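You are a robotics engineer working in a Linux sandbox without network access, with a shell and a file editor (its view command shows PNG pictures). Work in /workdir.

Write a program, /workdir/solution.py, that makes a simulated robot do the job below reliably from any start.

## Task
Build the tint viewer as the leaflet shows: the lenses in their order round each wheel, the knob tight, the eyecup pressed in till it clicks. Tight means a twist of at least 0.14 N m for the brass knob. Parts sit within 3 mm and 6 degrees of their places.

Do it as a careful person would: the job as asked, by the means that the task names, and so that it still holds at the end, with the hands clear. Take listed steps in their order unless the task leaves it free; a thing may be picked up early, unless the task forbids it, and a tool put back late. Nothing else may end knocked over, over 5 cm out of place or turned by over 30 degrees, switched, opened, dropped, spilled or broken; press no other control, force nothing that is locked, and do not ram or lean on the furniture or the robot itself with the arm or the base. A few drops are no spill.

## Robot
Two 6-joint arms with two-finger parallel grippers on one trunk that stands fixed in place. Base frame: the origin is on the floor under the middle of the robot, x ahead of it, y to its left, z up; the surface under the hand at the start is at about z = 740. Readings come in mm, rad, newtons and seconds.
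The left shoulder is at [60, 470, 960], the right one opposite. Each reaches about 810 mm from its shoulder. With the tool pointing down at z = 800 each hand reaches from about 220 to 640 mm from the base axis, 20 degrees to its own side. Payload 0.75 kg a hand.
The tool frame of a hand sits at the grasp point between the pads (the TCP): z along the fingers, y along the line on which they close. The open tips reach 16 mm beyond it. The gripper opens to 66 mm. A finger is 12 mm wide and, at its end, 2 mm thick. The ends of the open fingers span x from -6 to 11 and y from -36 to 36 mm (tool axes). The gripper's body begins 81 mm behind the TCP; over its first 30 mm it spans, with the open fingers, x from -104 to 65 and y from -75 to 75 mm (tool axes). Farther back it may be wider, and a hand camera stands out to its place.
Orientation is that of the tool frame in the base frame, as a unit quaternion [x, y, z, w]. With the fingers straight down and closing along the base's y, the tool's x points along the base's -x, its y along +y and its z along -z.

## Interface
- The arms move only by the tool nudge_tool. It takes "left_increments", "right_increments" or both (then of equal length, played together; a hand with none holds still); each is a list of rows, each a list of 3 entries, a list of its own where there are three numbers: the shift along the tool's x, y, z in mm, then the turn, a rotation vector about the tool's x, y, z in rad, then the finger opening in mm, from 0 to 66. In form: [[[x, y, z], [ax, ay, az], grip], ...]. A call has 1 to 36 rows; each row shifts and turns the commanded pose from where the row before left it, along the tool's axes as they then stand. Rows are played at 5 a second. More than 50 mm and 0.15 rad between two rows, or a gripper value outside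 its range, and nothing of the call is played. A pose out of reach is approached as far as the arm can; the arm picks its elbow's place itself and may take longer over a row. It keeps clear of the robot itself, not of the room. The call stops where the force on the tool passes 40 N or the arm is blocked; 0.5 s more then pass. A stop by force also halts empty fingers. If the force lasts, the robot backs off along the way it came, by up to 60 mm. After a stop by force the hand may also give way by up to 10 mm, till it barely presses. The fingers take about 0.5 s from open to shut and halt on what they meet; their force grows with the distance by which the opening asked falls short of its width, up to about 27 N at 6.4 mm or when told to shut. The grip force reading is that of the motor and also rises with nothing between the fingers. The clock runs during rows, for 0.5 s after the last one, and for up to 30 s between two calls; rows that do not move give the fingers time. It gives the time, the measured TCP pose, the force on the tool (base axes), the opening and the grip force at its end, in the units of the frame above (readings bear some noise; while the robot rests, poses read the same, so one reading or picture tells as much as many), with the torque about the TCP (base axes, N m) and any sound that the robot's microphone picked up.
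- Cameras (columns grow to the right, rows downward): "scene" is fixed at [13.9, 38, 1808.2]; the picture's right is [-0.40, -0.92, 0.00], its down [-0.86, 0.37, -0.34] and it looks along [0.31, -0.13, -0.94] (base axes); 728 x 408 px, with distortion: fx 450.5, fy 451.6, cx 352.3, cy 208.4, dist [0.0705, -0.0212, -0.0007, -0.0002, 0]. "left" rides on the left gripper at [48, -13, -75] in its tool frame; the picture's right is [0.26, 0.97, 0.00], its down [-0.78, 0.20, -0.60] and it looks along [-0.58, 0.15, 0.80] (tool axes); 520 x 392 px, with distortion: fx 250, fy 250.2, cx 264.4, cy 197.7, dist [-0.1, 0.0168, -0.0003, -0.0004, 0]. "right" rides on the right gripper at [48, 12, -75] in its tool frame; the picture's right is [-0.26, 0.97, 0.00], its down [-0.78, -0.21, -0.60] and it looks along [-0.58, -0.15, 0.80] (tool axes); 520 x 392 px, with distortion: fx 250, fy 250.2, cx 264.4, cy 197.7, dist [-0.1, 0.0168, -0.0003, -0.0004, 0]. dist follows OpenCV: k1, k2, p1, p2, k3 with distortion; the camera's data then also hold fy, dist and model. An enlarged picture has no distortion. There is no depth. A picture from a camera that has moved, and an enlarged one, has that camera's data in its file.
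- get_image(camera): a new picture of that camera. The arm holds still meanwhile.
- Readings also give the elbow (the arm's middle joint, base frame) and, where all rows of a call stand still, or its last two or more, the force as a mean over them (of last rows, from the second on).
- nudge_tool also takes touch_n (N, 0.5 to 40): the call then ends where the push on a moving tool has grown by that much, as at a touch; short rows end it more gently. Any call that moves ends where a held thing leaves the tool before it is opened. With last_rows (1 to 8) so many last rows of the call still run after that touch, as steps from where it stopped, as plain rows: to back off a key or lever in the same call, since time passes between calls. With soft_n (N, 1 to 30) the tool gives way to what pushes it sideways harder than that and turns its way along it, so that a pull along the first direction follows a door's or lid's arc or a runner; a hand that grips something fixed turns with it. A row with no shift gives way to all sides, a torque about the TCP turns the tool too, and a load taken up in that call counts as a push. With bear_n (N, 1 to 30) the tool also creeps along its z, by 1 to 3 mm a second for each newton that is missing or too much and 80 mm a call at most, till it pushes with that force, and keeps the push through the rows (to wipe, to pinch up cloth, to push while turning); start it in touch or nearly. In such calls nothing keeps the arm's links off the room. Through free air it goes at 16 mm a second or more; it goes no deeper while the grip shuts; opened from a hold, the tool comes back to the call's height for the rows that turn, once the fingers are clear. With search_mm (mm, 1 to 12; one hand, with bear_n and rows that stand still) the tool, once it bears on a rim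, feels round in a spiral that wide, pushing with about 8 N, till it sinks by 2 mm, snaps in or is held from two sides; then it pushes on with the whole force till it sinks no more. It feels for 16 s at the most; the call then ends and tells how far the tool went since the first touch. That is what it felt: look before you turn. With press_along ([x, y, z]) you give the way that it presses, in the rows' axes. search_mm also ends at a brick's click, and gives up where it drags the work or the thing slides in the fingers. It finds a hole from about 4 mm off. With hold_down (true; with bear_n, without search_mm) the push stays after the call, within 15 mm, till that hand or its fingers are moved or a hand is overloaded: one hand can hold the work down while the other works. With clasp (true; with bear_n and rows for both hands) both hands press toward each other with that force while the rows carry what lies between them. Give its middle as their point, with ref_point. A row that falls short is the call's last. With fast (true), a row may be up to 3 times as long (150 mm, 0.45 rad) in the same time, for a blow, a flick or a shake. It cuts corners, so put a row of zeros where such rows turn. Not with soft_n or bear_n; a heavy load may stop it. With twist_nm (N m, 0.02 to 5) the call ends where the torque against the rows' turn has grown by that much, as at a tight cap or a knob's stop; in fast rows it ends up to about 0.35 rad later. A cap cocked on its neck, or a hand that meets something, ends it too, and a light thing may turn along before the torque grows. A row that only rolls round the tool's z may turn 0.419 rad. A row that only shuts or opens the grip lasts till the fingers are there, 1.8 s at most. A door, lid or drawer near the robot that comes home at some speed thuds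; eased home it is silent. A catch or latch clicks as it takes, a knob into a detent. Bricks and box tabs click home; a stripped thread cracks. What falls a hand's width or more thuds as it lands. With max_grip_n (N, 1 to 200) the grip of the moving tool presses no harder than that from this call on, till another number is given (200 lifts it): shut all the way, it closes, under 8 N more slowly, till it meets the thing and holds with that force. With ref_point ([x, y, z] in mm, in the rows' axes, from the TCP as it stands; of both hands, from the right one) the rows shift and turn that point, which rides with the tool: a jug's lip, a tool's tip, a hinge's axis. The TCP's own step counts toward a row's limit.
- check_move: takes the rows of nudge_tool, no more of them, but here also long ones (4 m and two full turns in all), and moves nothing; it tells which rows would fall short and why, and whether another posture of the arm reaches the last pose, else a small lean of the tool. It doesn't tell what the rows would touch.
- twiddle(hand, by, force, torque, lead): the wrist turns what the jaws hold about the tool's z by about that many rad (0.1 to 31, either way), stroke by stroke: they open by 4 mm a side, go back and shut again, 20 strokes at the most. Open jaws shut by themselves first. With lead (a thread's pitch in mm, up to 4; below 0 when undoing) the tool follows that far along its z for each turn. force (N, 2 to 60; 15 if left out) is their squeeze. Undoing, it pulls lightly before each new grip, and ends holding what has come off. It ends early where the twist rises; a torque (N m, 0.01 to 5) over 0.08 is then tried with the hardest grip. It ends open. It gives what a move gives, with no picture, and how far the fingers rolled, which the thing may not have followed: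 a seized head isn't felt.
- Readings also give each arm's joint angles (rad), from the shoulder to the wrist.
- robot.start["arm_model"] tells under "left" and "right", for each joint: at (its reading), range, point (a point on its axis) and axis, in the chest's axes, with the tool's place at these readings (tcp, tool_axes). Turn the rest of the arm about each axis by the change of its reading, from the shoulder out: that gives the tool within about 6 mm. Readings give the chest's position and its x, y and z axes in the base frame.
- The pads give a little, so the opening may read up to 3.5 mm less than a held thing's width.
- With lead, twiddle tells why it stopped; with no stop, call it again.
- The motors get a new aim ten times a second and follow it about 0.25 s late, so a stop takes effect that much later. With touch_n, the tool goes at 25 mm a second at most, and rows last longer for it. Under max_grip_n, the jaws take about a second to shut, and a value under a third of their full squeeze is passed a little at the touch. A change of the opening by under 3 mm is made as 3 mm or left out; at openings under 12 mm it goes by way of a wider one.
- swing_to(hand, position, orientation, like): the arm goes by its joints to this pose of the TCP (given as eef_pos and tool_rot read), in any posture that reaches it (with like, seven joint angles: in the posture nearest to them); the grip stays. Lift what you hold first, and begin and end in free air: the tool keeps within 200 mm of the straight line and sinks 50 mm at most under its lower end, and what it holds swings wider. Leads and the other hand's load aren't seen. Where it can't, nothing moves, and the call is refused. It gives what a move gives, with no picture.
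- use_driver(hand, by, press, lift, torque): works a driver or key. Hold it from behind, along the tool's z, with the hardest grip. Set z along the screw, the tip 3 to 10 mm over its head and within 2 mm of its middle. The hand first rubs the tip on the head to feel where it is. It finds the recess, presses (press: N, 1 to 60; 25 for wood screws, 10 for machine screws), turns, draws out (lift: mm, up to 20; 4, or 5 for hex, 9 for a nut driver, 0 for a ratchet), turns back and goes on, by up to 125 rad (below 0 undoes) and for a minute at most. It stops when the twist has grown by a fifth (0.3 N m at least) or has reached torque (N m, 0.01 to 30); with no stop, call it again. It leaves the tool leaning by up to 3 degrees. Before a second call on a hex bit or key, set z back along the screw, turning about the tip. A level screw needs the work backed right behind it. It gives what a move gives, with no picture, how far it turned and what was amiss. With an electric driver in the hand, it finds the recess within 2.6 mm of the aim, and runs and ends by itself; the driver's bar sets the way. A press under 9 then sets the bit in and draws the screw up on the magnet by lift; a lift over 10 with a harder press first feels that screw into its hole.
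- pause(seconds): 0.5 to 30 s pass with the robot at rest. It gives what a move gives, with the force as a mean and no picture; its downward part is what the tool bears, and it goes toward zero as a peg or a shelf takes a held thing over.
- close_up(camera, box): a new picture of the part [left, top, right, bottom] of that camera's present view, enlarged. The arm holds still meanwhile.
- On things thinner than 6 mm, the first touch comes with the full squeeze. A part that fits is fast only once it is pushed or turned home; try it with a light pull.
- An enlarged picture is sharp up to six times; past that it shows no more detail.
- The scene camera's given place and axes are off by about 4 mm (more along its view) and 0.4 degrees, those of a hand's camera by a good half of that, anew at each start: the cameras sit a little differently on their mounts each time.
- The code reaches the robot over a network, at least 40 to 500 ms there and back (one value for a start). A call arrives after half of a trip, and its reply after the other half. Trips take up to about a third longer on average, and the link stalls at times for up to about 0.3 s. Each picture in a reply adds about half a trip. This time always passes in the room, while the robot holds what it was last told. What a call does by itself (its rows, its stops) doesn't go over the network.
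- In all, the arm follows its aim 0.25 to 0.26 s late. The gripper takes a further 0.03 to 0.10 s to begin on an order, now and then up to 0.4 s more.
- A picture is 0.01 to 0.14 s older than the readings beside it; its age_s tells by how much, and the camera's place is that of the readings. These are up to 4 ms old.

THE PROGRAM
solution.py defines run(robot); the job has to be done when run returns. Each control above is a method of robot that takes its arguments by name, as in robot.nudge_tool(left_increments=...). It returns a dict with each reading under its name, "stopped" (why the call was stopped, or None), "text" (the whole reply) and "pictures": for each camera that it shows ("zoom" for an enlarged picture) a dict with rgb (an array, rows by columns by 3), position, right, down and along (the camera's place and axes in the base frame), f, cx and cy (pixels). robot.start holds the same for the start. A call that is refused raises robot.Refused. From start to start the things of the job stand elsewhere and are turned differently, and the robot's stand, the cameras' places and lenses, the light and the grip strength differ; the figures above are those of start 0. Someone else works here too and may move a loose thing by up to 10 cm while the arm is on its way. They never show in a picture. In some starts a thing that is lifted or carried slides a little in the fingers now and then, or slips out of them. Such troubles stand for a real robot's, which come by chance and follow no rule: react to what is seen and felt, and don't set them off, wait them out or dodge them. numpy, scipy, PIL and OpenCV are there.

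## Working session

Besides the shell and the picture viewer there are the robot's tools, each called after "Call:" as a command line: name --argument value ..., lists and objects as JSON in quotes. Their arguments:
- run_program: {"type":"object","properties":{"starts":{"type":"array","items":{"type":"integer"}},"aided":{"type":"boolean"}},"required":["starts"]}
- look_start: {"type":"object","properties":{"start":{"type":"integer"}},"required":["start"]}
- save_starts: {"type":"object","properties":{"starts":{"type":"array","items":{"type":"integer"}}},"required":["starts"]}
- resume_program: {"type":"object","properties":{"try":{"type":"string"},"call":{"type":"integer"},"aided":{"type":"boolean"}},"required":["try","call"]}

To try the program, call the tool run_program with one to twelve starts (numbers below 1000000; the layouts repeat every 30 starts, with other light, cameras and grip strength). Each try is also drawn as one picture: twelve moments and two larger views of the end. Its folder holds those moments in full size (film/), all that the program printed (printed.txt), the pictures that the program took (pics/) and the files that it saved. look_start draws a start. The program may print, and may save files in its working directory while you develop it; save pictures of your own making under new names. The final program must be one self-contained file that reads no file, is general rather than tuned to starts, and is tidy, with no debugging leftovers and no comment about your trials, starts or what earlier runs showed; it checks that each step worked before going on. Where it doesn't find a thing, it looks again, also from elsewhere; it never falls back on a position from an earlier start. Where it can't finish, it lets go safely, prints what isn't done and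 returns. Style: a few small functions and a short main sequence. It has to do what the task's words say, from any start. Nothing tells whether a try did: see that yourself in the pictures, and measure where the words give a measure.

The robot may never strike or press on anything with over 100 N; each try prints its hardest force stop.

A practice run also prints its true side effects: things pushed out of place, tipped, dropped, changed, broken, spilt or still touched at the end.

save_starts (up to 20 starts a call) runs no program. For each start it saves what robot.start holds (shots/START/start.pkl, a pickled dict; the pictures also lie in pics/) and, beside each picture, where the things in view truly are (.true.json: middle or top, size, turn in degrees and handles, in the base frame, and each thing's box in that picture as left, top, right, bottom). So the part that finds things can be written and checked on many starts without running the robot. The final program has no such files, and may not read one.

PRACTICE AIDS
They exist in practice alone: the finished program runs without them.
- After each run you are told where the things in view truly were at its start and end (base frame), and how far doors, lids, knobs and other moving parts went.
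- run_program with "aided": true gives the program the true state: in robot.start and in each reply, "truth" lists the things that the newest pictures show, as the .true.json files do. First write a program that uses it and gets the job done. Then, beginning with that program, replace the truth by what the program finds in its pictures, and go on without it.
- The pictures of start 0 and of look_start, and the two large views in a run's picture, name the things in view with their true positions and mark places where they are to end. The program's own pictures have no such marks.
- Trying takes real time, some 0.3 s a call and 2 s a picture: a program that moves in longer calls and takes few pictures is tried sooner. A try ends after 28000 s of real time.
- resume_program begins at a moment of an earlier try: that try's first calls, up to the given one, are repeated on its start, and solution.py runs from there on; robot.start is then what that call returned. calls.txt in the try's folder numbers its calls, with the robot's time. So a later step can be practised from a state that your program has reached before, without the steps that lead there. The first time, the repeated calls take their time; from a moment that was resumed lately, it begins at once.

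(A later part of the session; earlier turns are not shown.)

```bash
cd /workdir && grep -v "^\[[0-9]* [0-9]*s\] \(adjust\)" runs/019_start3/dbg.txt | sed 's/  */ /g; s/\[ /[/g' | awk -F'[][ ]' '($2>=405 && $2<=505) || $2>=690' | grep -v "grip \|trim " | cut -c1-230
```

```text
[412 585s] lower 56>56.9(1.3) 50>51.6(1.1) 44>46.3(1.0) 38>38.0(0.5) 32>33.0(0.4) 17>17.3(0.7) 2>2.5(0.8) -2>0.7(0.9) | [0.9 -0.2 0.7] [-0.1 -0.1 0.1]
[416 589s] sight SPACER [0.3 0.3 2.2] [0. -0. 0.] 0.91
[416 589s] == checkpoint step 13 wheel
[416 589s] route right lean 0.0 facing 0 63 from [533. -391. 745.] to [357. -54. 790.] 
[419 597s] sight WHEEL [-0.7 0.3 0.5] [0. -0. 0.1] 0.75
[425 603s] sight WHEEL [0.2 0. 0.2] [0. 0. -0.] 0.66
[428 607s] STOP nudge_tool stopped in row 3 (right hand): the held thing left the tool; the commanded pose is now the measured one
[428 607s] TEXT stopped in row 3 (right hand): the held thing left the tool; the commanded pose is now the measured one ['stopped in row 3 (right hand)']
[428 607s] !! wheel: the right arm stopped: stopped in row 3 (right hand): the held thing left the tool; the commanded pose is now the measured one
[435 617s] inspect WHEEL [528. -393. 745.] 0.68 +
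[435 617s] route right lean 0.0 facing 0 63 from [529. -392. 745.] to [357. -54. 790.] 
[437 620s] sight WHEEL [0.2 -0.6 0.3] [0. -0. 0.] 0.77
[445 629s] sight WHEEL [0.1 0.2 -0.1] [0. -0. -0.] 0.65
[451 639s] sight WHEEL [1.2 -0.8 -1. ] [0. 0. -0.] 0.64
[454 647s] hold [0.2 0.3 0.3] [0. -0.1 -0.2] 0.15 gap 29.4
[467 673s] lower 48>46.5(1.5) 42>47.3(3.5) W42>47.1(3.2) W42>37.6(0.7) 36>36.3(1.3) 30>27.5(1.2) 24>23.9(1.3) 9>8.6(1.1) -2>1.9(1.3) | [-0.5 1.2 1.9] [0.1 -0.1 -0. ]
[471 677s] sight WHEEL [-0.7 0.1 2.5] [0. 0. -1.6] 0.59
[471 677s] == checkpoint step 14 pink lens
[471 677s] route right lean 0.0 facing 30 62 from [407. -306. 746.] to [383. -8. 789.] 
[473 682s] sight LENS [-0.2 -0.4 -0.1] [-0. 0. -0.] 0.85
[480 689s] sight LENS [0.3 -0. -0.3] [-0. 0. 0.] 0.87
[485 697s] hold [-0.1 0.6 -0.4] [-0. -0.1 -0.7] 0.95 gap 38.3
[486 697s] sight WHEEL NONE 0.5
[489 705s] sight WHEEL [-1.2 0.6 2.1] [-0. -0. 0.1] 0.53
[489 705s] !! pink lens: the base has moved
[489 705s] route right lean 0.0 facing 0 62 from [290. -398. 953.] to [382. -7. 792.] 
[492 713s] hold [0.3 0.3 -2.5] [0. 0. -0.] 0.19 gap 38.3
[493 713s] sight WHEEL NONE 0.14
[496 721s] sight WHEEL [0.1 0.1 -0.4] [-0. -0. -0.1] 0.56
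[496 721s] !! pink lens: the base has moved
[496 721s] route right lean 0.0 facing 0 62 from [291. -396. 950.] to [382. -7. 791.] 
[499 730s] hold [0.1 -0.1 0.3] [0. -0. -1.6] 0.93 gap 38.3
[500 730s] sight WHEEL [0.4 -0.8 0.8] [0.7 -0.4 0. ] 0.25
[692 1003s] lower 30>29.0(0.6) 24>24.0(0.6) 18>19.5(0.5) 12>12.9(0.2) 6>5.9(0.2) -2>0.0(0.7) | [0.5 0.5 0. ] [0.1 -0.1 -0. ]
[696 1007s] sight SPACER [-0.1 0.1 1.5] [0. -0. -0.] 0.89
[696 1007s] == checkpoint step 22 bridge
[696 1007s] route left lean 0.4 facing 0 3 from [550. 84. 756.] to [411. -52. 817.] 
[699 1017s] sight BRIDGE [-2.2 0.3 0. ] [0. 0. 0.2] 0.68
[706 1024s] sight BRIDGE [0.5 0.2 -0.8] [0.3 -0.8 -0.1] 0.39
[706 1024s] !! bridge: the fingers did not get round it
[708 1027s] route left lean 0.4 facing 0 3 from [548. 85. 755.] to [411. -52. 817.] 
[710 1030s] sight BRIDGE [-0.1 0.1 0.3] [0. 0. 0.] 0.7
[716 1037s] sight BRIDGE [0.1 -0.2 -0.5] [-0. -0. -0.] 0.79
[721 1044s] hold [-0.1 -0.2 0.8] [0. 0. 0.5] 0.72 gap 45.4
[722 1044s] sight WHEEL [2.8 1.1 0.3] [-0.9 3.6 -0. ] 0.87
[731 1075s] !! bridge: it does not go down
[731 1075s] lower failed 22>22.9(2.2) 16>18.9(0.1) W16>18.2(1.4) 10>16.8(2.3) W10>17.4(0.4) W10>16.7(2.7) W10>16.5(3.5)
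[733 1078s] route left lean 0.4 facing 3 3 from [417. -51. 880.] to [414. -51. 818.] 
[735 1079s] !! bridge: it does not show in the fingers
[737 1082s] route left lean 0.4 facing 3 3 from [414. -49. 901.] to [414. -51. 818.] 
[739 1084s] !! bridge: it does not show in the fingers
[741 1087s] route left lean 0.4 facing 2 3 from [413. -50. 900.] to [414. -51. 818.] 
[743 1088s] !! bridge: it does not show in the fingers
[745 1092s] route left lean 0.4 facing 3 3 from [413. -50. 899.] to [414. -51. 818.] 
[747 1093s] !! bridge: it does not show in the fingers
[749 1096s] route left lean 0.4 facing 3 3 from [414. -51. 900.] to [414. -51. 818.] 
[751 1097s] !! bridge: it does not show in the fingers
[751 1097s] !! Traceback (most recent call last):
 File "solution.py", line 1289, in run
 try: (globals().get('test') or (resume if 'STATE' in globals() else _run))(SPY)
 ~~~~~~~~~~~~~~~~~~~~~~~~~~~~~~~~~~~~~~~~~~~~~~~~~~~~~~~~~~~~~~~~~~~~~^^^^^
 File "solution.py", line 1207, in run
 build(Bench(arms))
 ~~~~~^^^^^^^^^^^^^
 File "solution.py", line 1200, in build
 bridge = persist(bench, "bridge", fit, BRIDGE, on_axle(bench, 61, 54))
 File "solution.py", line 1282, in persist
 checkpoint(f'step {STEP[0]} {what}',(bench,RESULTS));RESULTS.append(_persist(bench,what,*a));return RESULTS[-1]
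 ~~~~~~~~^^^^^^^^^^^^^^^
 File "solution.py", line 1145, in persist
 raise Unfinished(f"{what}: {trouble}")
<run_path>.Unfinished: bridge: it does not show in the fingers
[751 1097s] !! real 1425 s, cpu 70 s
```

```bash
cd /workdir && wc -l src/*.py && cat src/a_geo.py src/b_shapes.py
```

```text
   59 src/a_geo.py
  122 src/b_shapes.py
  151 src/c_view.py
  190 src/d_arm.py
  124 src/e_calib.py
  197 src/f_bench.py
  112 src/g_plan.py
  169 src/h_handle.py
   83 src/i_main.py
 1207 total
"""Builds the tint viewer with two soft arms, guided by the hand cameras. Lengths in mm, angles in rad."""
import functools
import itertools

import cv2
import numpy as np
from scipy.optimize import least_squares, linear_sum_assignment
from scipy.spatial import ConvexHull
from scipy.spatial.transform import Rotation

inv, norm = np.linalg.inv, np.linalg.norm


# ---------------------------------------------------------------- frames

def frame(shift=(0, 0, 0), turn=(0, 0, 0)):
    """A 4 x 4 pose from a shift and a rotation vector."""
    T = np.eye(4)
    T[:3, :3] = cv2.Rodrigues(np.array(turn, float))[0]
    T[:3, 3] = shift
    return T


def upright(x, y, z, yaw=0.0):
    return frame((x, y, z), (0, 0, yaw))


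def moved(T, points):
    return np.asarray(points, float) @ T[:3, :3].T + T[:3, 3]


def stepped(T, step):
    """T shifted, and turned about its own origin, by six numbers in the outer axes."""
    out = frame(T[:3, 3] + step[:3], step[3:])
    out[:3, :3] = out[:3, :3] @ T[:3, :3]
    return out


def difference(A, B):
    """The step that takes pose B to pose A."""
    turn = Rotation.from_matrix(A[..., :3, :3] @ B[..., :3, :3].swapaxes(-1, -2)).as_rotvec()
    return np.concatenate([A[..., :3, 3] - B[..., :3, 3], turn], -1)


def heading(T):
    return np.arctan2(T[1, 0], T[0, 0])


def tilt(T):
    return np.arccos(np.clip(T[2, 2], -1, 1))


def wrapped(angle, period=2 * np.pi):
    return (angle + period / 2) % period - period / 2


def polar(radius, angle):
    return np.array([radius * np.cos(angle), radius * np.sin(angle)])


# ---------------------------------------------------------------- shapes

def arc(x, y, z, r, start=0.0, end=2 * np.pi):
    """Points and tangents along a level arc."""
    n = int(np.clip(r * 2.5, 20, 120) * (end - start) / (2 * np.pi)) + 1
    a = start + (np.arange(n) + 0.5) * (end - start) / n
    return np.c_[x + r * np.cos(a), y + r * np.sin(a), z + 0 * a, -np.sin(a), np.cos(a), 0 * a]


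def line(a, b, spacing=4.0):
    a, b = np.array(a, float), np.array(b, float)
    n = max(3, int(norm(b - a) / spacing))
    share = (np.arange(n)[:, None] + 0.5) / n
    return np.c_[a + (b - a) * share, np.tile((b - a) / norm(b - a), (n, 1))]


def outline(x0, x1, half, z, corner=0.0):
    """The edges of a level rectangle with rounded corners."""
    parts = [line((x0 + corner, s * half, z), (x1 - corner, s * half, z)) for s in (-1, 1)]
    parts += [line((x, corner - half, z), (x, half - corner, z)) for x in (x0, x1)]
    centres = [(x1 - corner, half - corner), (x0 + corner, half - corner),
               (x0 + corner, corner - half), (x1 - corner, corner - half)]
    parts += [arc(*c, z, corner, k * np.pi / 2, (k + 1) * np.pi / 2) for k, c in enumerate(centres) if corner]
    return np.vstack(parts)


class Shape:
    """A part as fixed edges plus upright drums (x, y, r, z0, z1, holes) that have side edges and hide things."""

    def __init__(self, edges, drums=(), width=0.0, hold=0.0, repeat=24, face=(0, 0), sides=True):
        self.fixed, self.drums, self.sides = np.vstack(edges), drums, sides
        self.width, self.hold = width, hold       # where it is gripped: how wide it is there, and how high that is
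        self.repeat = repeat                      # how often it looks the same in a full turn; 24 if it is round
        self.yaws = np.arange(0, 2 * np.pi / repeat, 0.15) if repeat < 24 else [0.0]
        self.face = arc(0, 0, *face)[:, :3]       # a ring (height, radius) on its top that shows its colour
        self.skin = np.vstack([self.fixed] + [arc(x, y, z, r)[::2] for x, y, r, z0, z1, _ in drums
                                              for z in np.linspace(z0, z1, 2 + int(z1 - z0) // 8)])[:, :3]
        self.radius = norm(self.skin[:, :2], axis=1).max()

    def edges(self, eye):
        parts = [self.fixed]
        for x, y, r, z0, z1, _ in self.drums if self.sides else ():
            away = eye[:2] - (x, y)
            if norm(away) > 1.3 * r and z1 - z0 > 6:
                for s in (-1, 1):
                    p = (x, y) + polar(r, np.arctan2(away[1], away[0]) + s * np.arccos(r / norm(away)))
                    parts.append(line((*p, z0 + 1), (*p, z1 - 1), 2.5))
        return np.vstack(parts)

    def hides(self, points, eye, margin=-0.35):
        """Which of the points, in the part's frame, lie behind it as seen from the eye."""
        hidden = np.zeros(len(points), bool)
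        ray = eye - points
        rise = np.where(abs(ray[:, 2]) < 1e-6, 1e-6, ray[:, 2])
        for x, y, r, z0, z1, holes in self.drums:
            span = np.sort([(z0 - margin - points[:, 2]) / rise, (z1 + margin - points[:, 2]) / rise], 0).clip(0, 1)
            a, b = (points[:, :2] + ray[:, :2] * s[:, None] for s in span)
            share = (((x, y) - a) * (b - a)).sum(1) / (((b - a) ** 2).sum(1) + 1e-9)
            hit = (span[1] > span[0]) & (norm(a + (b - a) * share.clip(0, 1)[:, None] - (x, y), axis=1) < r + margin)
            for hx, hy, hr in holes:
                hit &= np.maximum(norm(a - (hx, hy), axis=1), norm(b - (hx, hy), axis=1)) > hr - margin
            hidden |= hit
        return hidden


SEATS = [polar(54, k * np.pi / 3) for k in range(6)]
POST = 97.0
TRAY = Shape([outline(-165, 165, 138, 12, 5), outline(-160, 160, 133, 12)])
BASE = Shape([outline(-75, 115, 75, 0), outline(36.5, 72.3, 17.8, 0), arc(0, 0, 0, 5), arc(POST, 0, 0, 8),
              arc(0, 0, 80, 3.1), arc(POST, 0, 60.3, 8), arc(POST, 0, 73, 3)],
             [(0, 0, 5, 0, 68, []), (0, 0, 3.7, 68, 80, []), (POST, 0, 8, 0, 60.4, []), (POST, 0, 4, 60.4, 73, [])],
             width=10, hold=12, repeat=1)
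WHEEL = Shape([arc(0, 0, 4.7, 80), arc(0, 0, 0.2, 79.9), arc(0, 0, 17.8, 14.9), arc(0, 0, 17.7, 5.3)]
              + [arc(*c, z, r) for c in SEATS for z, r in ((4.6, 17.25), (0.4, 17.3))],
              [(0, 0, 80, 0, 5, [(*c, 17.2) for c in SEATS]), (0, 0, 15, 5, 18, [])],
              width=30, hold=8, repeat=6, face=(5, 28))
LENS = Shape([arc(0, 0, 13.5, 19.9), arc(0, 0, 14, 15.4), arc(0, 0, 12.1, 14.1), arc(0, 0, 5.9, 19.9)],
             [(0, 0, 20, 5.5, 14, [(0, 0, 15.3)]), (0, 0, 16.6, 0.8, 5.5, [])], width=40, hold=7, face=(14, 17.6))
SPACER = Shape([arc(0, 0, 7.75, 12.85), arc(0, 0, 7.05, 5.3), arc(0, 0, 0.3, 13)],
               [(0, 0, 13, 0, 8, [(0, 0, 6)])], width=26, hold=2, face=(8, 9.5))
KNOB = Shape([arc(0, 0, 12, 13.4), arc(0, 0, 10.5, 14.85), arc(0, 0, 0.1, 14.7)],
             [(0, 0, 15, 0, 10.6, [])], width=30, hold=3, face=(12, 9))
EYECUP = Shape([arc(0, 0, z, r) for z, r in ((27.6, 20.4), (28, 17.9), (24, 13.9), (6.4, 20.45), (3, 13.9))],
               [(0, 0, 20.45, 6.4, 24, [(0, 0, 13.9)]), (0, 0, 20.45, 24, 27.6, [(0, 0, 18)]),
                (0, 0, 17, 3, 6.4, [(0, 0, 13.9)])], width=41, hold=10, face=(28, 19))
BRIDGE_HOLES = [(-54, 0, 5.45), (0, 0, 17.3), (POST - 54, 0, 4.4)]
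BRIDGE = Shape([outline(-69.5, 56.7, 22.8, z, 14) for z in (0.45, 5.8)] + [arc(0, 0, 0.85, 17.3)]
               + [arc(x, y, 6.1, r) for x, y, r in BRIDGE_HOLES],
               [(x, y, 14, 0, 6, BRIDGE_HOLES) for x in np.linspace(-55.5, 42.7, 9) for y in (-8.8, 8.8)],
               width=46, hold=0, repeat=1, face=(6, 20), sides=False)

TIP = np.array([3.2, 0.0, 16.0])       # the middle of the fingers' ends in the tool frame


def finger_edges(gap):
    ends = [((8.1, 0, 16), (-1.7, 0, 16)), ((-2.4, 0.2, 14), (-14.5, 3.46, -20)), ((8.5, 2.85, 14), (12.4, 11.04, -5))]
    return Shape([line(*((np.array(pair) + (0, gap / 2, 0)) * (1, s, 1)), 1.2) for pair in ends for s in (-1, 1)])


def finger_bodies(gap):
    """The corners of convex bodies that enclose the fingers."""
    blade = [(9, -0.7, 17), (-2.5, -0.7, 17), (9, 3, 17), (19, 24, -30), (19, 3, -30), (-30, 5, -55), (-30, 30, -55)]
    root = [(x, y, z) for x, z in ((14, -31), (24, -35), (30, -43), (31, -55), (-30, -55), (20, -64)) for y in (3, 60)]
    return [(np.array(body) + (0, gap / 2, 0)) * (1, s, 1) for body in (blade, root) for s in (-1, 1)]


def box(xs, ys, zs):
    return np.array(list(itertools.product(xs, ys, zs)), float)


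@functools.lru_cache
def gripper_faces(gap):
    bodies = finger_bodies(gap) + [box((-104, 65), (-75, 75), (-81, -200)), box((34, 62), (-27, 27), (-66, -81))]
    return [ConvexHull(body).equations for body in bodies]


def clearance(tool, gap, points):
    """About how far the gripper stays from the nearest of the points."""
    local = moved(inv(tool), points)
    local = local[(local[:, 2] < 26) & (abs(local[:, 0]) < 115) & (abs(local[:, 1]) < 100)]
    return min((local @ faces[:, :3].T + faces[:, 3]).max(1).min(initial=9) for faces in gripper_faces(gap))
```

```bash
cd /workdir && cat src/c_view.py src/d_arm.py
```

```text
# ---------------------------------------------------------------- pictures

FREE = np.array([30, 30, 30, 0.3, 0.3, 0.3])        # how far a fit may stray from its guess: shifts, then turns
LEVEL = np.array([30, 30, 1.5, 0.006, 0.006, 0.3])
STEADY = np.array([30, 30, 30, 1e-4, 1e-4, 0.3])


def camera_pose(picture):
    T = frame(picture["position"])
    T[:3, :3] = Rotation.from_matrix(np.c_[picture["right"], picture["down"], picture["along"]]).as_matrix()
    return T


def sample(image, pixels):
    """The image at sub-pixel places; zero outside it."""
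    flat = pixels.reshape(-1, 2).astype(np.float32)
    padded = np.vstack([flat, np.zeros((-len(flat) % 512, 2), np.float32)]).reshape(-1, 512, 2)
    values = cv2.remap(image, padded, None, cv2.INTER_LINEAR).reshape(len(padded) * 512, -1)
    return values[:len(flat)].reshape(*pixels.shape[:-1], -1)


class View:
    """An undistorted picture, the true pose of its camera, and a mask of what the fingers leave clear."""

    def __init__(self, picture, pose, blockers=()):
        self.picture, self.rgb, self.pose, self.eye = picture, picture["rgb"], pose, pose[:3, 3]
        self.focus, self.centre = picture["f"], np.array([picture["cx"], picture["cy"]])
        self.image = cv2.GaussianBlur(16 * np.sqrt(self.rgb.astype(np.float32) + 4), (0, 0), 0.7)
        self.clear = np.pad(np.ones(np.subtract(self.rgb.shape[:2], 6), np.float32), 3)
        for corners in blockers:
            cv2.fillConvexPoly(self.clear, cv2.convexHull(self.pixels(corners).clip(-9999, 9999).astype(np.int32)), 0)

    def pixels(self, points):
        local = (points - self.eye) @ self.pose[:3, :3]
        return local[..., :2] / np.maximum(local[..., 2:], 1) * self.focus + self.centre

    def scale(self, point):
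        """Pixels per mm at a point."""
        return self.focus / max((point - self.eye) @ self.pose[:3, 2], 50)

    def shows(self, points):
        return sample(self.clear, self.pixels(points))[..., 0] > 0.9

    def edges(self, shape, T, others=()):
        """Points and tangents of the edges that neither the part itself nor other (shape, pose) pairs hide."""
        eye = moved(inv(T), self.eye)
        edges = shape.edges(eye)
        edges = edges[~shape.hides(edges[:, :3], eye)]
        points, tangents = moved(T, edges[:, :3]), edges[:, 3:] @ T[:3, :3].T
        keep = np.ones(len(points), bool)
        for other, pose in others:
            keep &= ~other.hides(moved(inv(pose), points), moved(inv(pose), self.eye), 1.0)
        return points[keep], tangents[keep]

    def ignore(self, things):
        """Masks the edges of these (shape, pose) pairs, so that a search finds only new things."""
        for shape, T in things:
            for u, v in self.pixels(self.edges(shape, T)[0]).clip(-99, 9999).round().astype(int).tolist():
                cv2.circle(self.clear, (u, v), 3, 0, -1)

    def colour(self, shape, T):
        """The logarithm of the red, green and blue on a part's top."""
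        points = moved(T, shape.face)
        shown = self.pixels(points[self.shows(points)])
        return np.log(np.median(sample(self.rgb, shown), 0) + 8.0) if len(shown) else np.zeros(3)

    def normals(self, points, tangents):
        pixels = self.pixels(points)
        along = self.pixels(points + 0.1 * tangents) - pixels
        return pixels, along[..., ::-1] * (-1, 1) / (norm(along, axis=-1, keepdims=True) + 1e-9)

    def offsets(self, pixels, normals, reach):
        """How far along its normal each pixel is from a strong edge nearby, and whether there is one."""
        steps = np.arange(-reach - 1, reach + 1.01, 0.5)
        across = pixels[:, None] + normals[:, None] * steps[:, None]
        profile = sum(sample(self.image, across + s * normals[:, None, ::-1] * (-1, 1)) for s in (-1.5, 0, 1.5)) / 3
        slope = norm(profile[:, 2:] - profile[:, :-2], axis=2)
        before, here, after, steps = slope[:, :-2], slope[:, 1:-1], slope[:, 2:], steps[2:-2]
        merit = np.sqrt(here) * np.exp(-0.5 * (steps / reach) ** 2) * ((here >= before) & (here >= after))
        best = (np.arange(len(pixels)), merit.argmax(1))
        a, b, c = before[best], here[best], after[best]
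        fine = np.clip(0.5 * (a - c) / np.minimum(a - 2 * b + c, -1e-6), -1, 1)
        return steps[best[1]] + 0.5 * fine, (merit[best] > 0) & (b > 2.0)

    def fit(self, shape, guess, slack=LEVEL, others=(), reach=(6, 4, 3, 2, 2)):
        """The pose that lays the part's edges on the picture's, and the share of its visible edges that agree."""
        T, agreed = guess, 0.0
        for r in reach:
            points, tangents = self.edges(shape, T, others)
            shown = self.shows(points)
            if shown.sum() < 20:
                return guess, 0.0
            points, tangents = points[shown], tangents[shown]
            pixels, normals = self.normals(points, tangents)
            offsets, found = self.offsets(pixels, normals, r)
            rates = np.array([((self.pixels(moved(stepped(T, 1e-4 * s) @ inv(T), points)) - pixels) * normals).sum(1)
                              for s in np.eye(6)]).T / 1e-4
            prior, step = np.diag(1.5 / slack ** 2), np.zeros(6)
            for k in range(6):
                weight = found / (1 + ((offsets - rates @ step) / max(0.4, r / (2 + k))) ** 2)
                step = np.linalg.solve(rates.T @ (rates * weight[:, None]) + prior,
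                                       rates.T @ (weight * offsets) + prior @ difference(guess, T))
            T = stepped(T, step)
            close = abs(offsets - rates @ step) < max(0.5, 0.15 * self.scale(T[:3, 3]))
            agreed = (found & close).sum() / max(len(points), 0.3 * len(shown))
        return T, agreed

    def directions(self, blur):
        """Per pixel the doubled angle of the edge there, as a vector whose length saturates with contrast."""
        smooth = cv2.GaussianBlur(self.image, (0, 0), 0.6 * blur)
        gx, gy = (cv2.Sobel(smooth, -1, *order) * blur / 8 for order in ((1, 0), (0, 1)))
        xx, yy, xy = ((a * b).sum(2) for a, b in ((gx, gx), (gy, gy), (gx, gy)))
        return np.dstack([xx - yy, 2 * xy]) * (self.clear / (xx + yy + 25))[..., None]

    def search(self, shape, guess, radius, yaws=(0.0,), others=(), spacing=None, count=3):
        """The best poses, best first, of a part that is shifted level from the guess by up to the radius."""
        spacing = spacing or max(radius / 25, 1.5 / self.scale(guess[:3, 3]))
        field = self.directions(max(1.0, 0.7 * spacing * self.scale(guess[:3, 3])))
        steps = np.arange(-np.ceil(radius / spacing), np.ceil(radius / spacing) + 1) * spacing
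        shifts, peaks = np.stack(np.meshgrid(steps, steps, 0.0), -1).reshape(len(steps), -1, 3), []
        for yaw in yaws:
            T = stepped(guess, np.r_[0, 0, 0, 0, 0, yaw])
            points, tangents = self.edges(shape, T, others)
            if len(points):
                every = slice(None, None, len(points) // 90 + 1)
                pixels, n = self.normals(points[every] + shifts[:, :, None], tangents[every])
                seen = sample(field, pixels)
                score = (seen[..., 0] * (n[..., 0] ** 2 - n[..., 1] ** 2) + seen[..., 1] * 2 * n.prod(-1)).mean(-1)
                top = score >= cv2.dilate(score, np.ones((5, 5)))
                peaks += [(s, frame(shift) @ T) for s, shift in zip(score[top], shifts[top]) if s > 0.05]
        return [T for _, T in sorted(peaks, key=lambda peak: -peak[0])[:count]]

    def locate(self, shape, guess, radius, yaws=(0.0,), slack=LEVEL, others=()):
        fits = [self.fit(shape, T, slack, others) for T in self.search(shape, guess, radius, yaws, others)]
        return max(fits, key=lambda fit: fit[1], default=(guess, 0.0))

    def measure(self, shape, guess, radius, yaws=(0.0,), others=()):
        """Locates a part in all six ways, but keeps the guess's tilt unless the picture clearly shows another."""
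        T, quality = self.locate(shape, guess, radius, yaws, FREE, others)
        slant = np.cross(T[:3, 2], guess[:3, 2])
        if norm(slant) * shape.radius < 1:
            T, quality = self.fit(shape, stepped(T, np.r_[0, 0, 0, slant]), STEADY, others, reach=(3, 2, 2))
        return T, quality

    def spot(self, shape, guess, radius, others=()):
        """Locates a big part that may lie far off, turned any way, in a picture whose camera is roughly known."""
        guesses = self.search(shape, guess, radius, shape.yaws, others, spacing=5, count=5)
        fits = [self.fit(shape, T, FREE, others, reach=(10, 8, 6, 4, 3, 2, 2)) for T in guesses]
        return max(fits, key=lambda fit: fit[1], default=(guess, 0.0))


# ---------------------------------------------------------------- arms

JOINTS = [0, 1, 3, 4, 5, 6]            # the readings hold a seventh joint that never moves
DOWN = frame(turn=(0, np.pi, 0))
WRIST = np.array([0.0, 0.0, -200.0])   # in the tool frame
# Expected size of an arm's errors: joint zeros, sag under weight, the shoulder's mount, the gripper's mount.
ERRORS = np.r_[0.03, 0.015, 0.02, 0.08, 0.03, 0.08, 1e-6, 0.01, 0.015, 0.05, 0.04, 1e-6,
               4, 4, 4, 0.007, 0.007, 0.007, 0.5, 0.5, 2, 0.004, 0.004, 0.004]


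class Mishap(Exception):
    """Something went wrong, and may be tried again."""


class Unfinished(Exception):
    """The job cannot go on."""


def hand_pose(tip, facing, lean=0.0):
    """The tool with its fingers' ends at a point, its camera looking along `facing`, leaning that way too."""
    return upright(*tip, facing) @ frame(turn=(0, -lean, 0)) @ DOWN @ frame(-TIP)


class Arm:
    """One arm: its calibrated kinematics, moves that make up for friction, its gripper and its camera."""

    def __init__(self, robot, side):
        self.robot, self.side = robot, side
        model = robot.start["arm_model"][side]
        chest = np.array(robot.start["chest position"])
        self.rest, self.limits = np.array(model["at"])[JOINTS], np.array(model["range"])[JOINTS]
        self.points, axes = np.array(model["point"])[JOINTS] + chest, np.array(model["axis"])[JOINTS]
        self.axes, self.shoulder = axes / norm(axes, axis=1, keepdims=True), self.points[1]
        self.twists = np.zeros((6, 4, 4))
        self.twists[:, :3, :3] = np.cross(np.eye(3), self.axes[:, None])
        self.twists[:, :3, 3] = np.cross(self.points, self.axes)
        self.home = frame(model["tcp"] + chest)
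        self.home[:3, :3] = Rotation.from_matrix(np.transpose(model["tool_axes"])).as_matrix()
        picture = robot.start["pictures"][side]
        self.optics = dict(picture, rgb=None, size=picture["rgb"].shape[1::-1])
        self.camera = self.given_camera = inv(self.home) @ camera_pose(picture)
        self.errors, self.opening = np.zeros(len(ERRORS)), 66.0
        self.read(robot.start, afresh=True)

    def read(self, reply, afresh=False):
        self.q = np.array(reply[self.side + "_joint angles"])[JOINTS]
        self.gap, self.force = reply[self.side + "_finger_gap"], np.array(reply[self.side + "_ft_force"])
        tool = frame(reply[self.side + "_eef_pos"], Rotation.from_quat(reply[self.side + "_tool_rot"]).as_rotvec())
        self.refine(tool, 0.0008)
        if afresh or reply["stopped"]:
            self.aim, self.bias = self.q.copy(), np.zeros(6)

    def refine(self, tool, rough):
        """Sharpens the joint readings by the finer reading of the tool's pose, whose turn is good to `rough`."""
        weight = 1 / np.array([0.06, 0.06, 0.06, rough, rough, rough])
        rates = np.vstack([self.rates(self.nominal, self.q) * weight[:, None], np.eye(6) / 0.0007])
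        self.q = self.q + np.linalg.lstsq(rates, np.r_[difference(tool, self.nominal(self.q)) * weight, np.zeros(6)], None)[0]

    @staticmethod
    def rates(pose_of, q):
        """How the tool shifts and turns with each joint."""
        poses = pose_of(q + 1e-5 * np.eye(7, 6, -1))
        return difference(poses[1:], poses[0]).T / 1e-5

    def links(self, q):
        angle = (q - self.rest)[..., None, None]
        turns = np.eye(4) + np.sin(angle) * self.twists + (1 - np.cos(angle)) * (self.twists @ self.twists)
        return np.stack(list(itertools.accumulate(np.moveaxis(turns, -3, 0), np.matmul)), -3)

    def nominal(self, q):
        """The tool's pose as the robot reckons it."""
        return self.links(q)[..., 5, :, :] @ self.home

    def pose(self, q=None, errors=None):
        """The tool's true pose."""
        q, e = self.q if q is None else q, self.errors if errors is None else errors
        links = self.links(q)
        weight = (links[..., 5, :, :] @ self.home @ (0, 0, -130, 1))[..., None, :3]
        axes, points = ((links[..., :3, :3] @ v[..., None])[..., 0] for v in (self.axes, self.points))
        lever = np.cross(axes, weight - points - links[..., :3, 3])[..., 2] / 500
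        mount = frame(self.shoulder + e[12:15], e[15:18]) @ frame(-self.shoulder)
        return mount @ self.nominal(q + e[:6] + e[6:12] * lever) @ frame(e[18:21], e[21:])

    def bearing(self, point):
        return np.arctan2(*(point[:2] - self.shoulder[:2])[::-1])

    def stretch(self, T):
        """How far the wrist is from the shoulder; the arm is straight at 606."""
        return norm(moved(T, WRIST) - self.shoulder)

    def joints(self, T):
        """The readings at which the tool truly has this pose, or None."""
        bearing, facing = self.bearing(moved(T, WRIST)), np.arctan2(-T[0, 1], T[1, 1])
        signs = np.sign(self.axes[:, 2])
        q = np.array([signs[0] * bearing, 0.2, 1.3, 0, 1.4, signs[5] * wrapped(facing - bearing)])
        for _ in range(25):
            step = np.linalg.solve(self.rates(self.pose, q), difference(T, self.pose(q)))
            q = q + step * min(1, 0.4 / (abs(step).max() + 1e-12))
            q[2] = max(q[2], 0.25)
            if abs(step).max() < 1e-5:
                return q if np.all((q > self.limits[:, 0] + 0.04) & (q < self.limits[:, 1] - 0.04)) else None
        return None

    def need(self, T):
        q = self.joints(T)
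        if q is None:
            raise Mishap(f"the {self.side} arm cannot reach {T[:3, 3].round()}")
        return q

    def rows(self, aim, pace):
        """Rows that take the command to these joint angles, at about so many mm a row, and end gently."""
        path = self.nominal(np.linspace(self.aim, aim, 9))
        steps = difference(path[1:], path[:-1])
        n = max(2, int(np.ceil(8 * np.maximum(norm(steps[:, :3], axis=1), 300 * norm(steps[:, 3:], axis=1)).max() / pace)))
        path = self.nominal(self.aim + np.r_[np.arange(n), n - 0.3, n][:, None] / n * (aim - self.aim))
        self.aim = aim
        return [[s[:3].tolist(), s[3:].tolist(), self.opening] for s in difference(inv(path[:-1]) @ path[1:], np.eye(4))]

    def still(self, count=1):
        return [[[0, 0, 0], [0, 0, 0], self.opening]] * count

    def play(self, rows, **options):
        for k in range(0, len(rows), 36):
            reply = self.robot.nudge_tool(**{self.side + "_increments": rows[k:k + 36]}, **options)
            self.read(reply)
            if reply["stopped"]:
                raise Mishap(f"the {self.side} arm stopped: {reply['stopped']}")
        return reply

    def lag(self, q, way):
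        """How far the aim must lead each joint: its friction when it moves this way, and its sag."""
        out = norm(moved(self.nominal(q), WRIST)[:2] - self.shoulder[:2])
        friction = np.array([2.3, 2 + 0.026 * out, 5, 2.3, 2.3, 2]) * 1e-3
        return friction * way + self.bias + (0, -5e-5 * (out - 330), 0, 0, 0, 0)

    def go(self, *poses, pace=40, learn=0.5):
        """One call through these poses. What the joints then lack goes into the next aims, by the share `learn`."""
        rows, q = [], self.q
        for goal in map(self.need, poses):
            rows += self.rows(goal + self.lag(goal, np.clip((goal - q) / 0.003, -1, 1)), pace)
            q = goal
        reply = self.play(rows)
        self.bias += learn * np.clip(q - self.q, -0.02, 0.02)
        return reply

    def trim(self, T, within=0.5, tries=4):
        """Brings the fingers over T's place with the light wrist joints, while friction holds the others."""
        for _ in range(tries):
            miss = difference(T, self.pose())[[0, 1, 5]]
            if norm(miss * (1, 1, 40)) < within:
                break
            step = np.zeros(6)
            step[3:] = np.linalg.solve(self.rates(self.pose, self.q)[[0, 1, 5], 3:], miss.clip(-4, 4))
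            goal = self.q + step
            self.play(self.rows(goal + self.lag(goal, np.clip(step / 0.002, -1, 1)), 10))
            self.bias[3:] += 0.5 * (goal - self.q)[3:]

    def glide(self, T, stride=18.0):
        """A straight move in short calls, each of which corrects the one before."""
        start = self.pose()
        way = difference(T, start)
        n = int(np.ceil(max(norm(way[:3]), 100 * norm(way[3:])) / stride))
        for k in range(1, n + 1):
            self.go(stepped(start, way * k / n), pace=10)

    def grip(self, opening):
        self.opening = float(opening)
        self.play(self.still(3))

    def look(self, point=None, radius=None):
        """A picture of all that the hand camera sees, or of so many mm around a point."""
        tool, box = self.pose(), np.array([0, 0, *self.optics["size"]], float)
        if point is not None:
            local = moved(inv(tool @ self.camera), point)
            flat, f = local[:2] / local[2], self.optics["f"]
            middle = flat * f * (1 + self.optics["dist"][0] * min(flat @ flat, 1)) + (self.optics["cx"], self.optics["cy"])
            half = np.minimum(max(radius * f / local[2], 33) * np.array([4 / 3, 1]), box[2:] / 2)
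            middle = middle.clip(half, box[2:] - half)
            box = np.r_[middle - half, middle + half]
        picture = self.robot.close_up(camera=self.side, box=box.round(1).tolist())["pictures"]["zoom"]
        self.refine(camera_pose(picture) @ inv(self.given_camera), 0.0001)
        tool = self.pose()
        return View(picture, tool @ self.camera, [moved(tool, body) for body in finger_bodies(self.gap)])

    def vantage(self, point, distance, facing, lean=0.0):
        """The tool's pose from which the point shows between the fingers' ends, so far from the camera."""
        T, eye = hand_pose(point, facing, lean), self.camera[:3, 3]
        return T @ frame((eye - TIP) * (distance / norm(eye - TIP) - 1))
```

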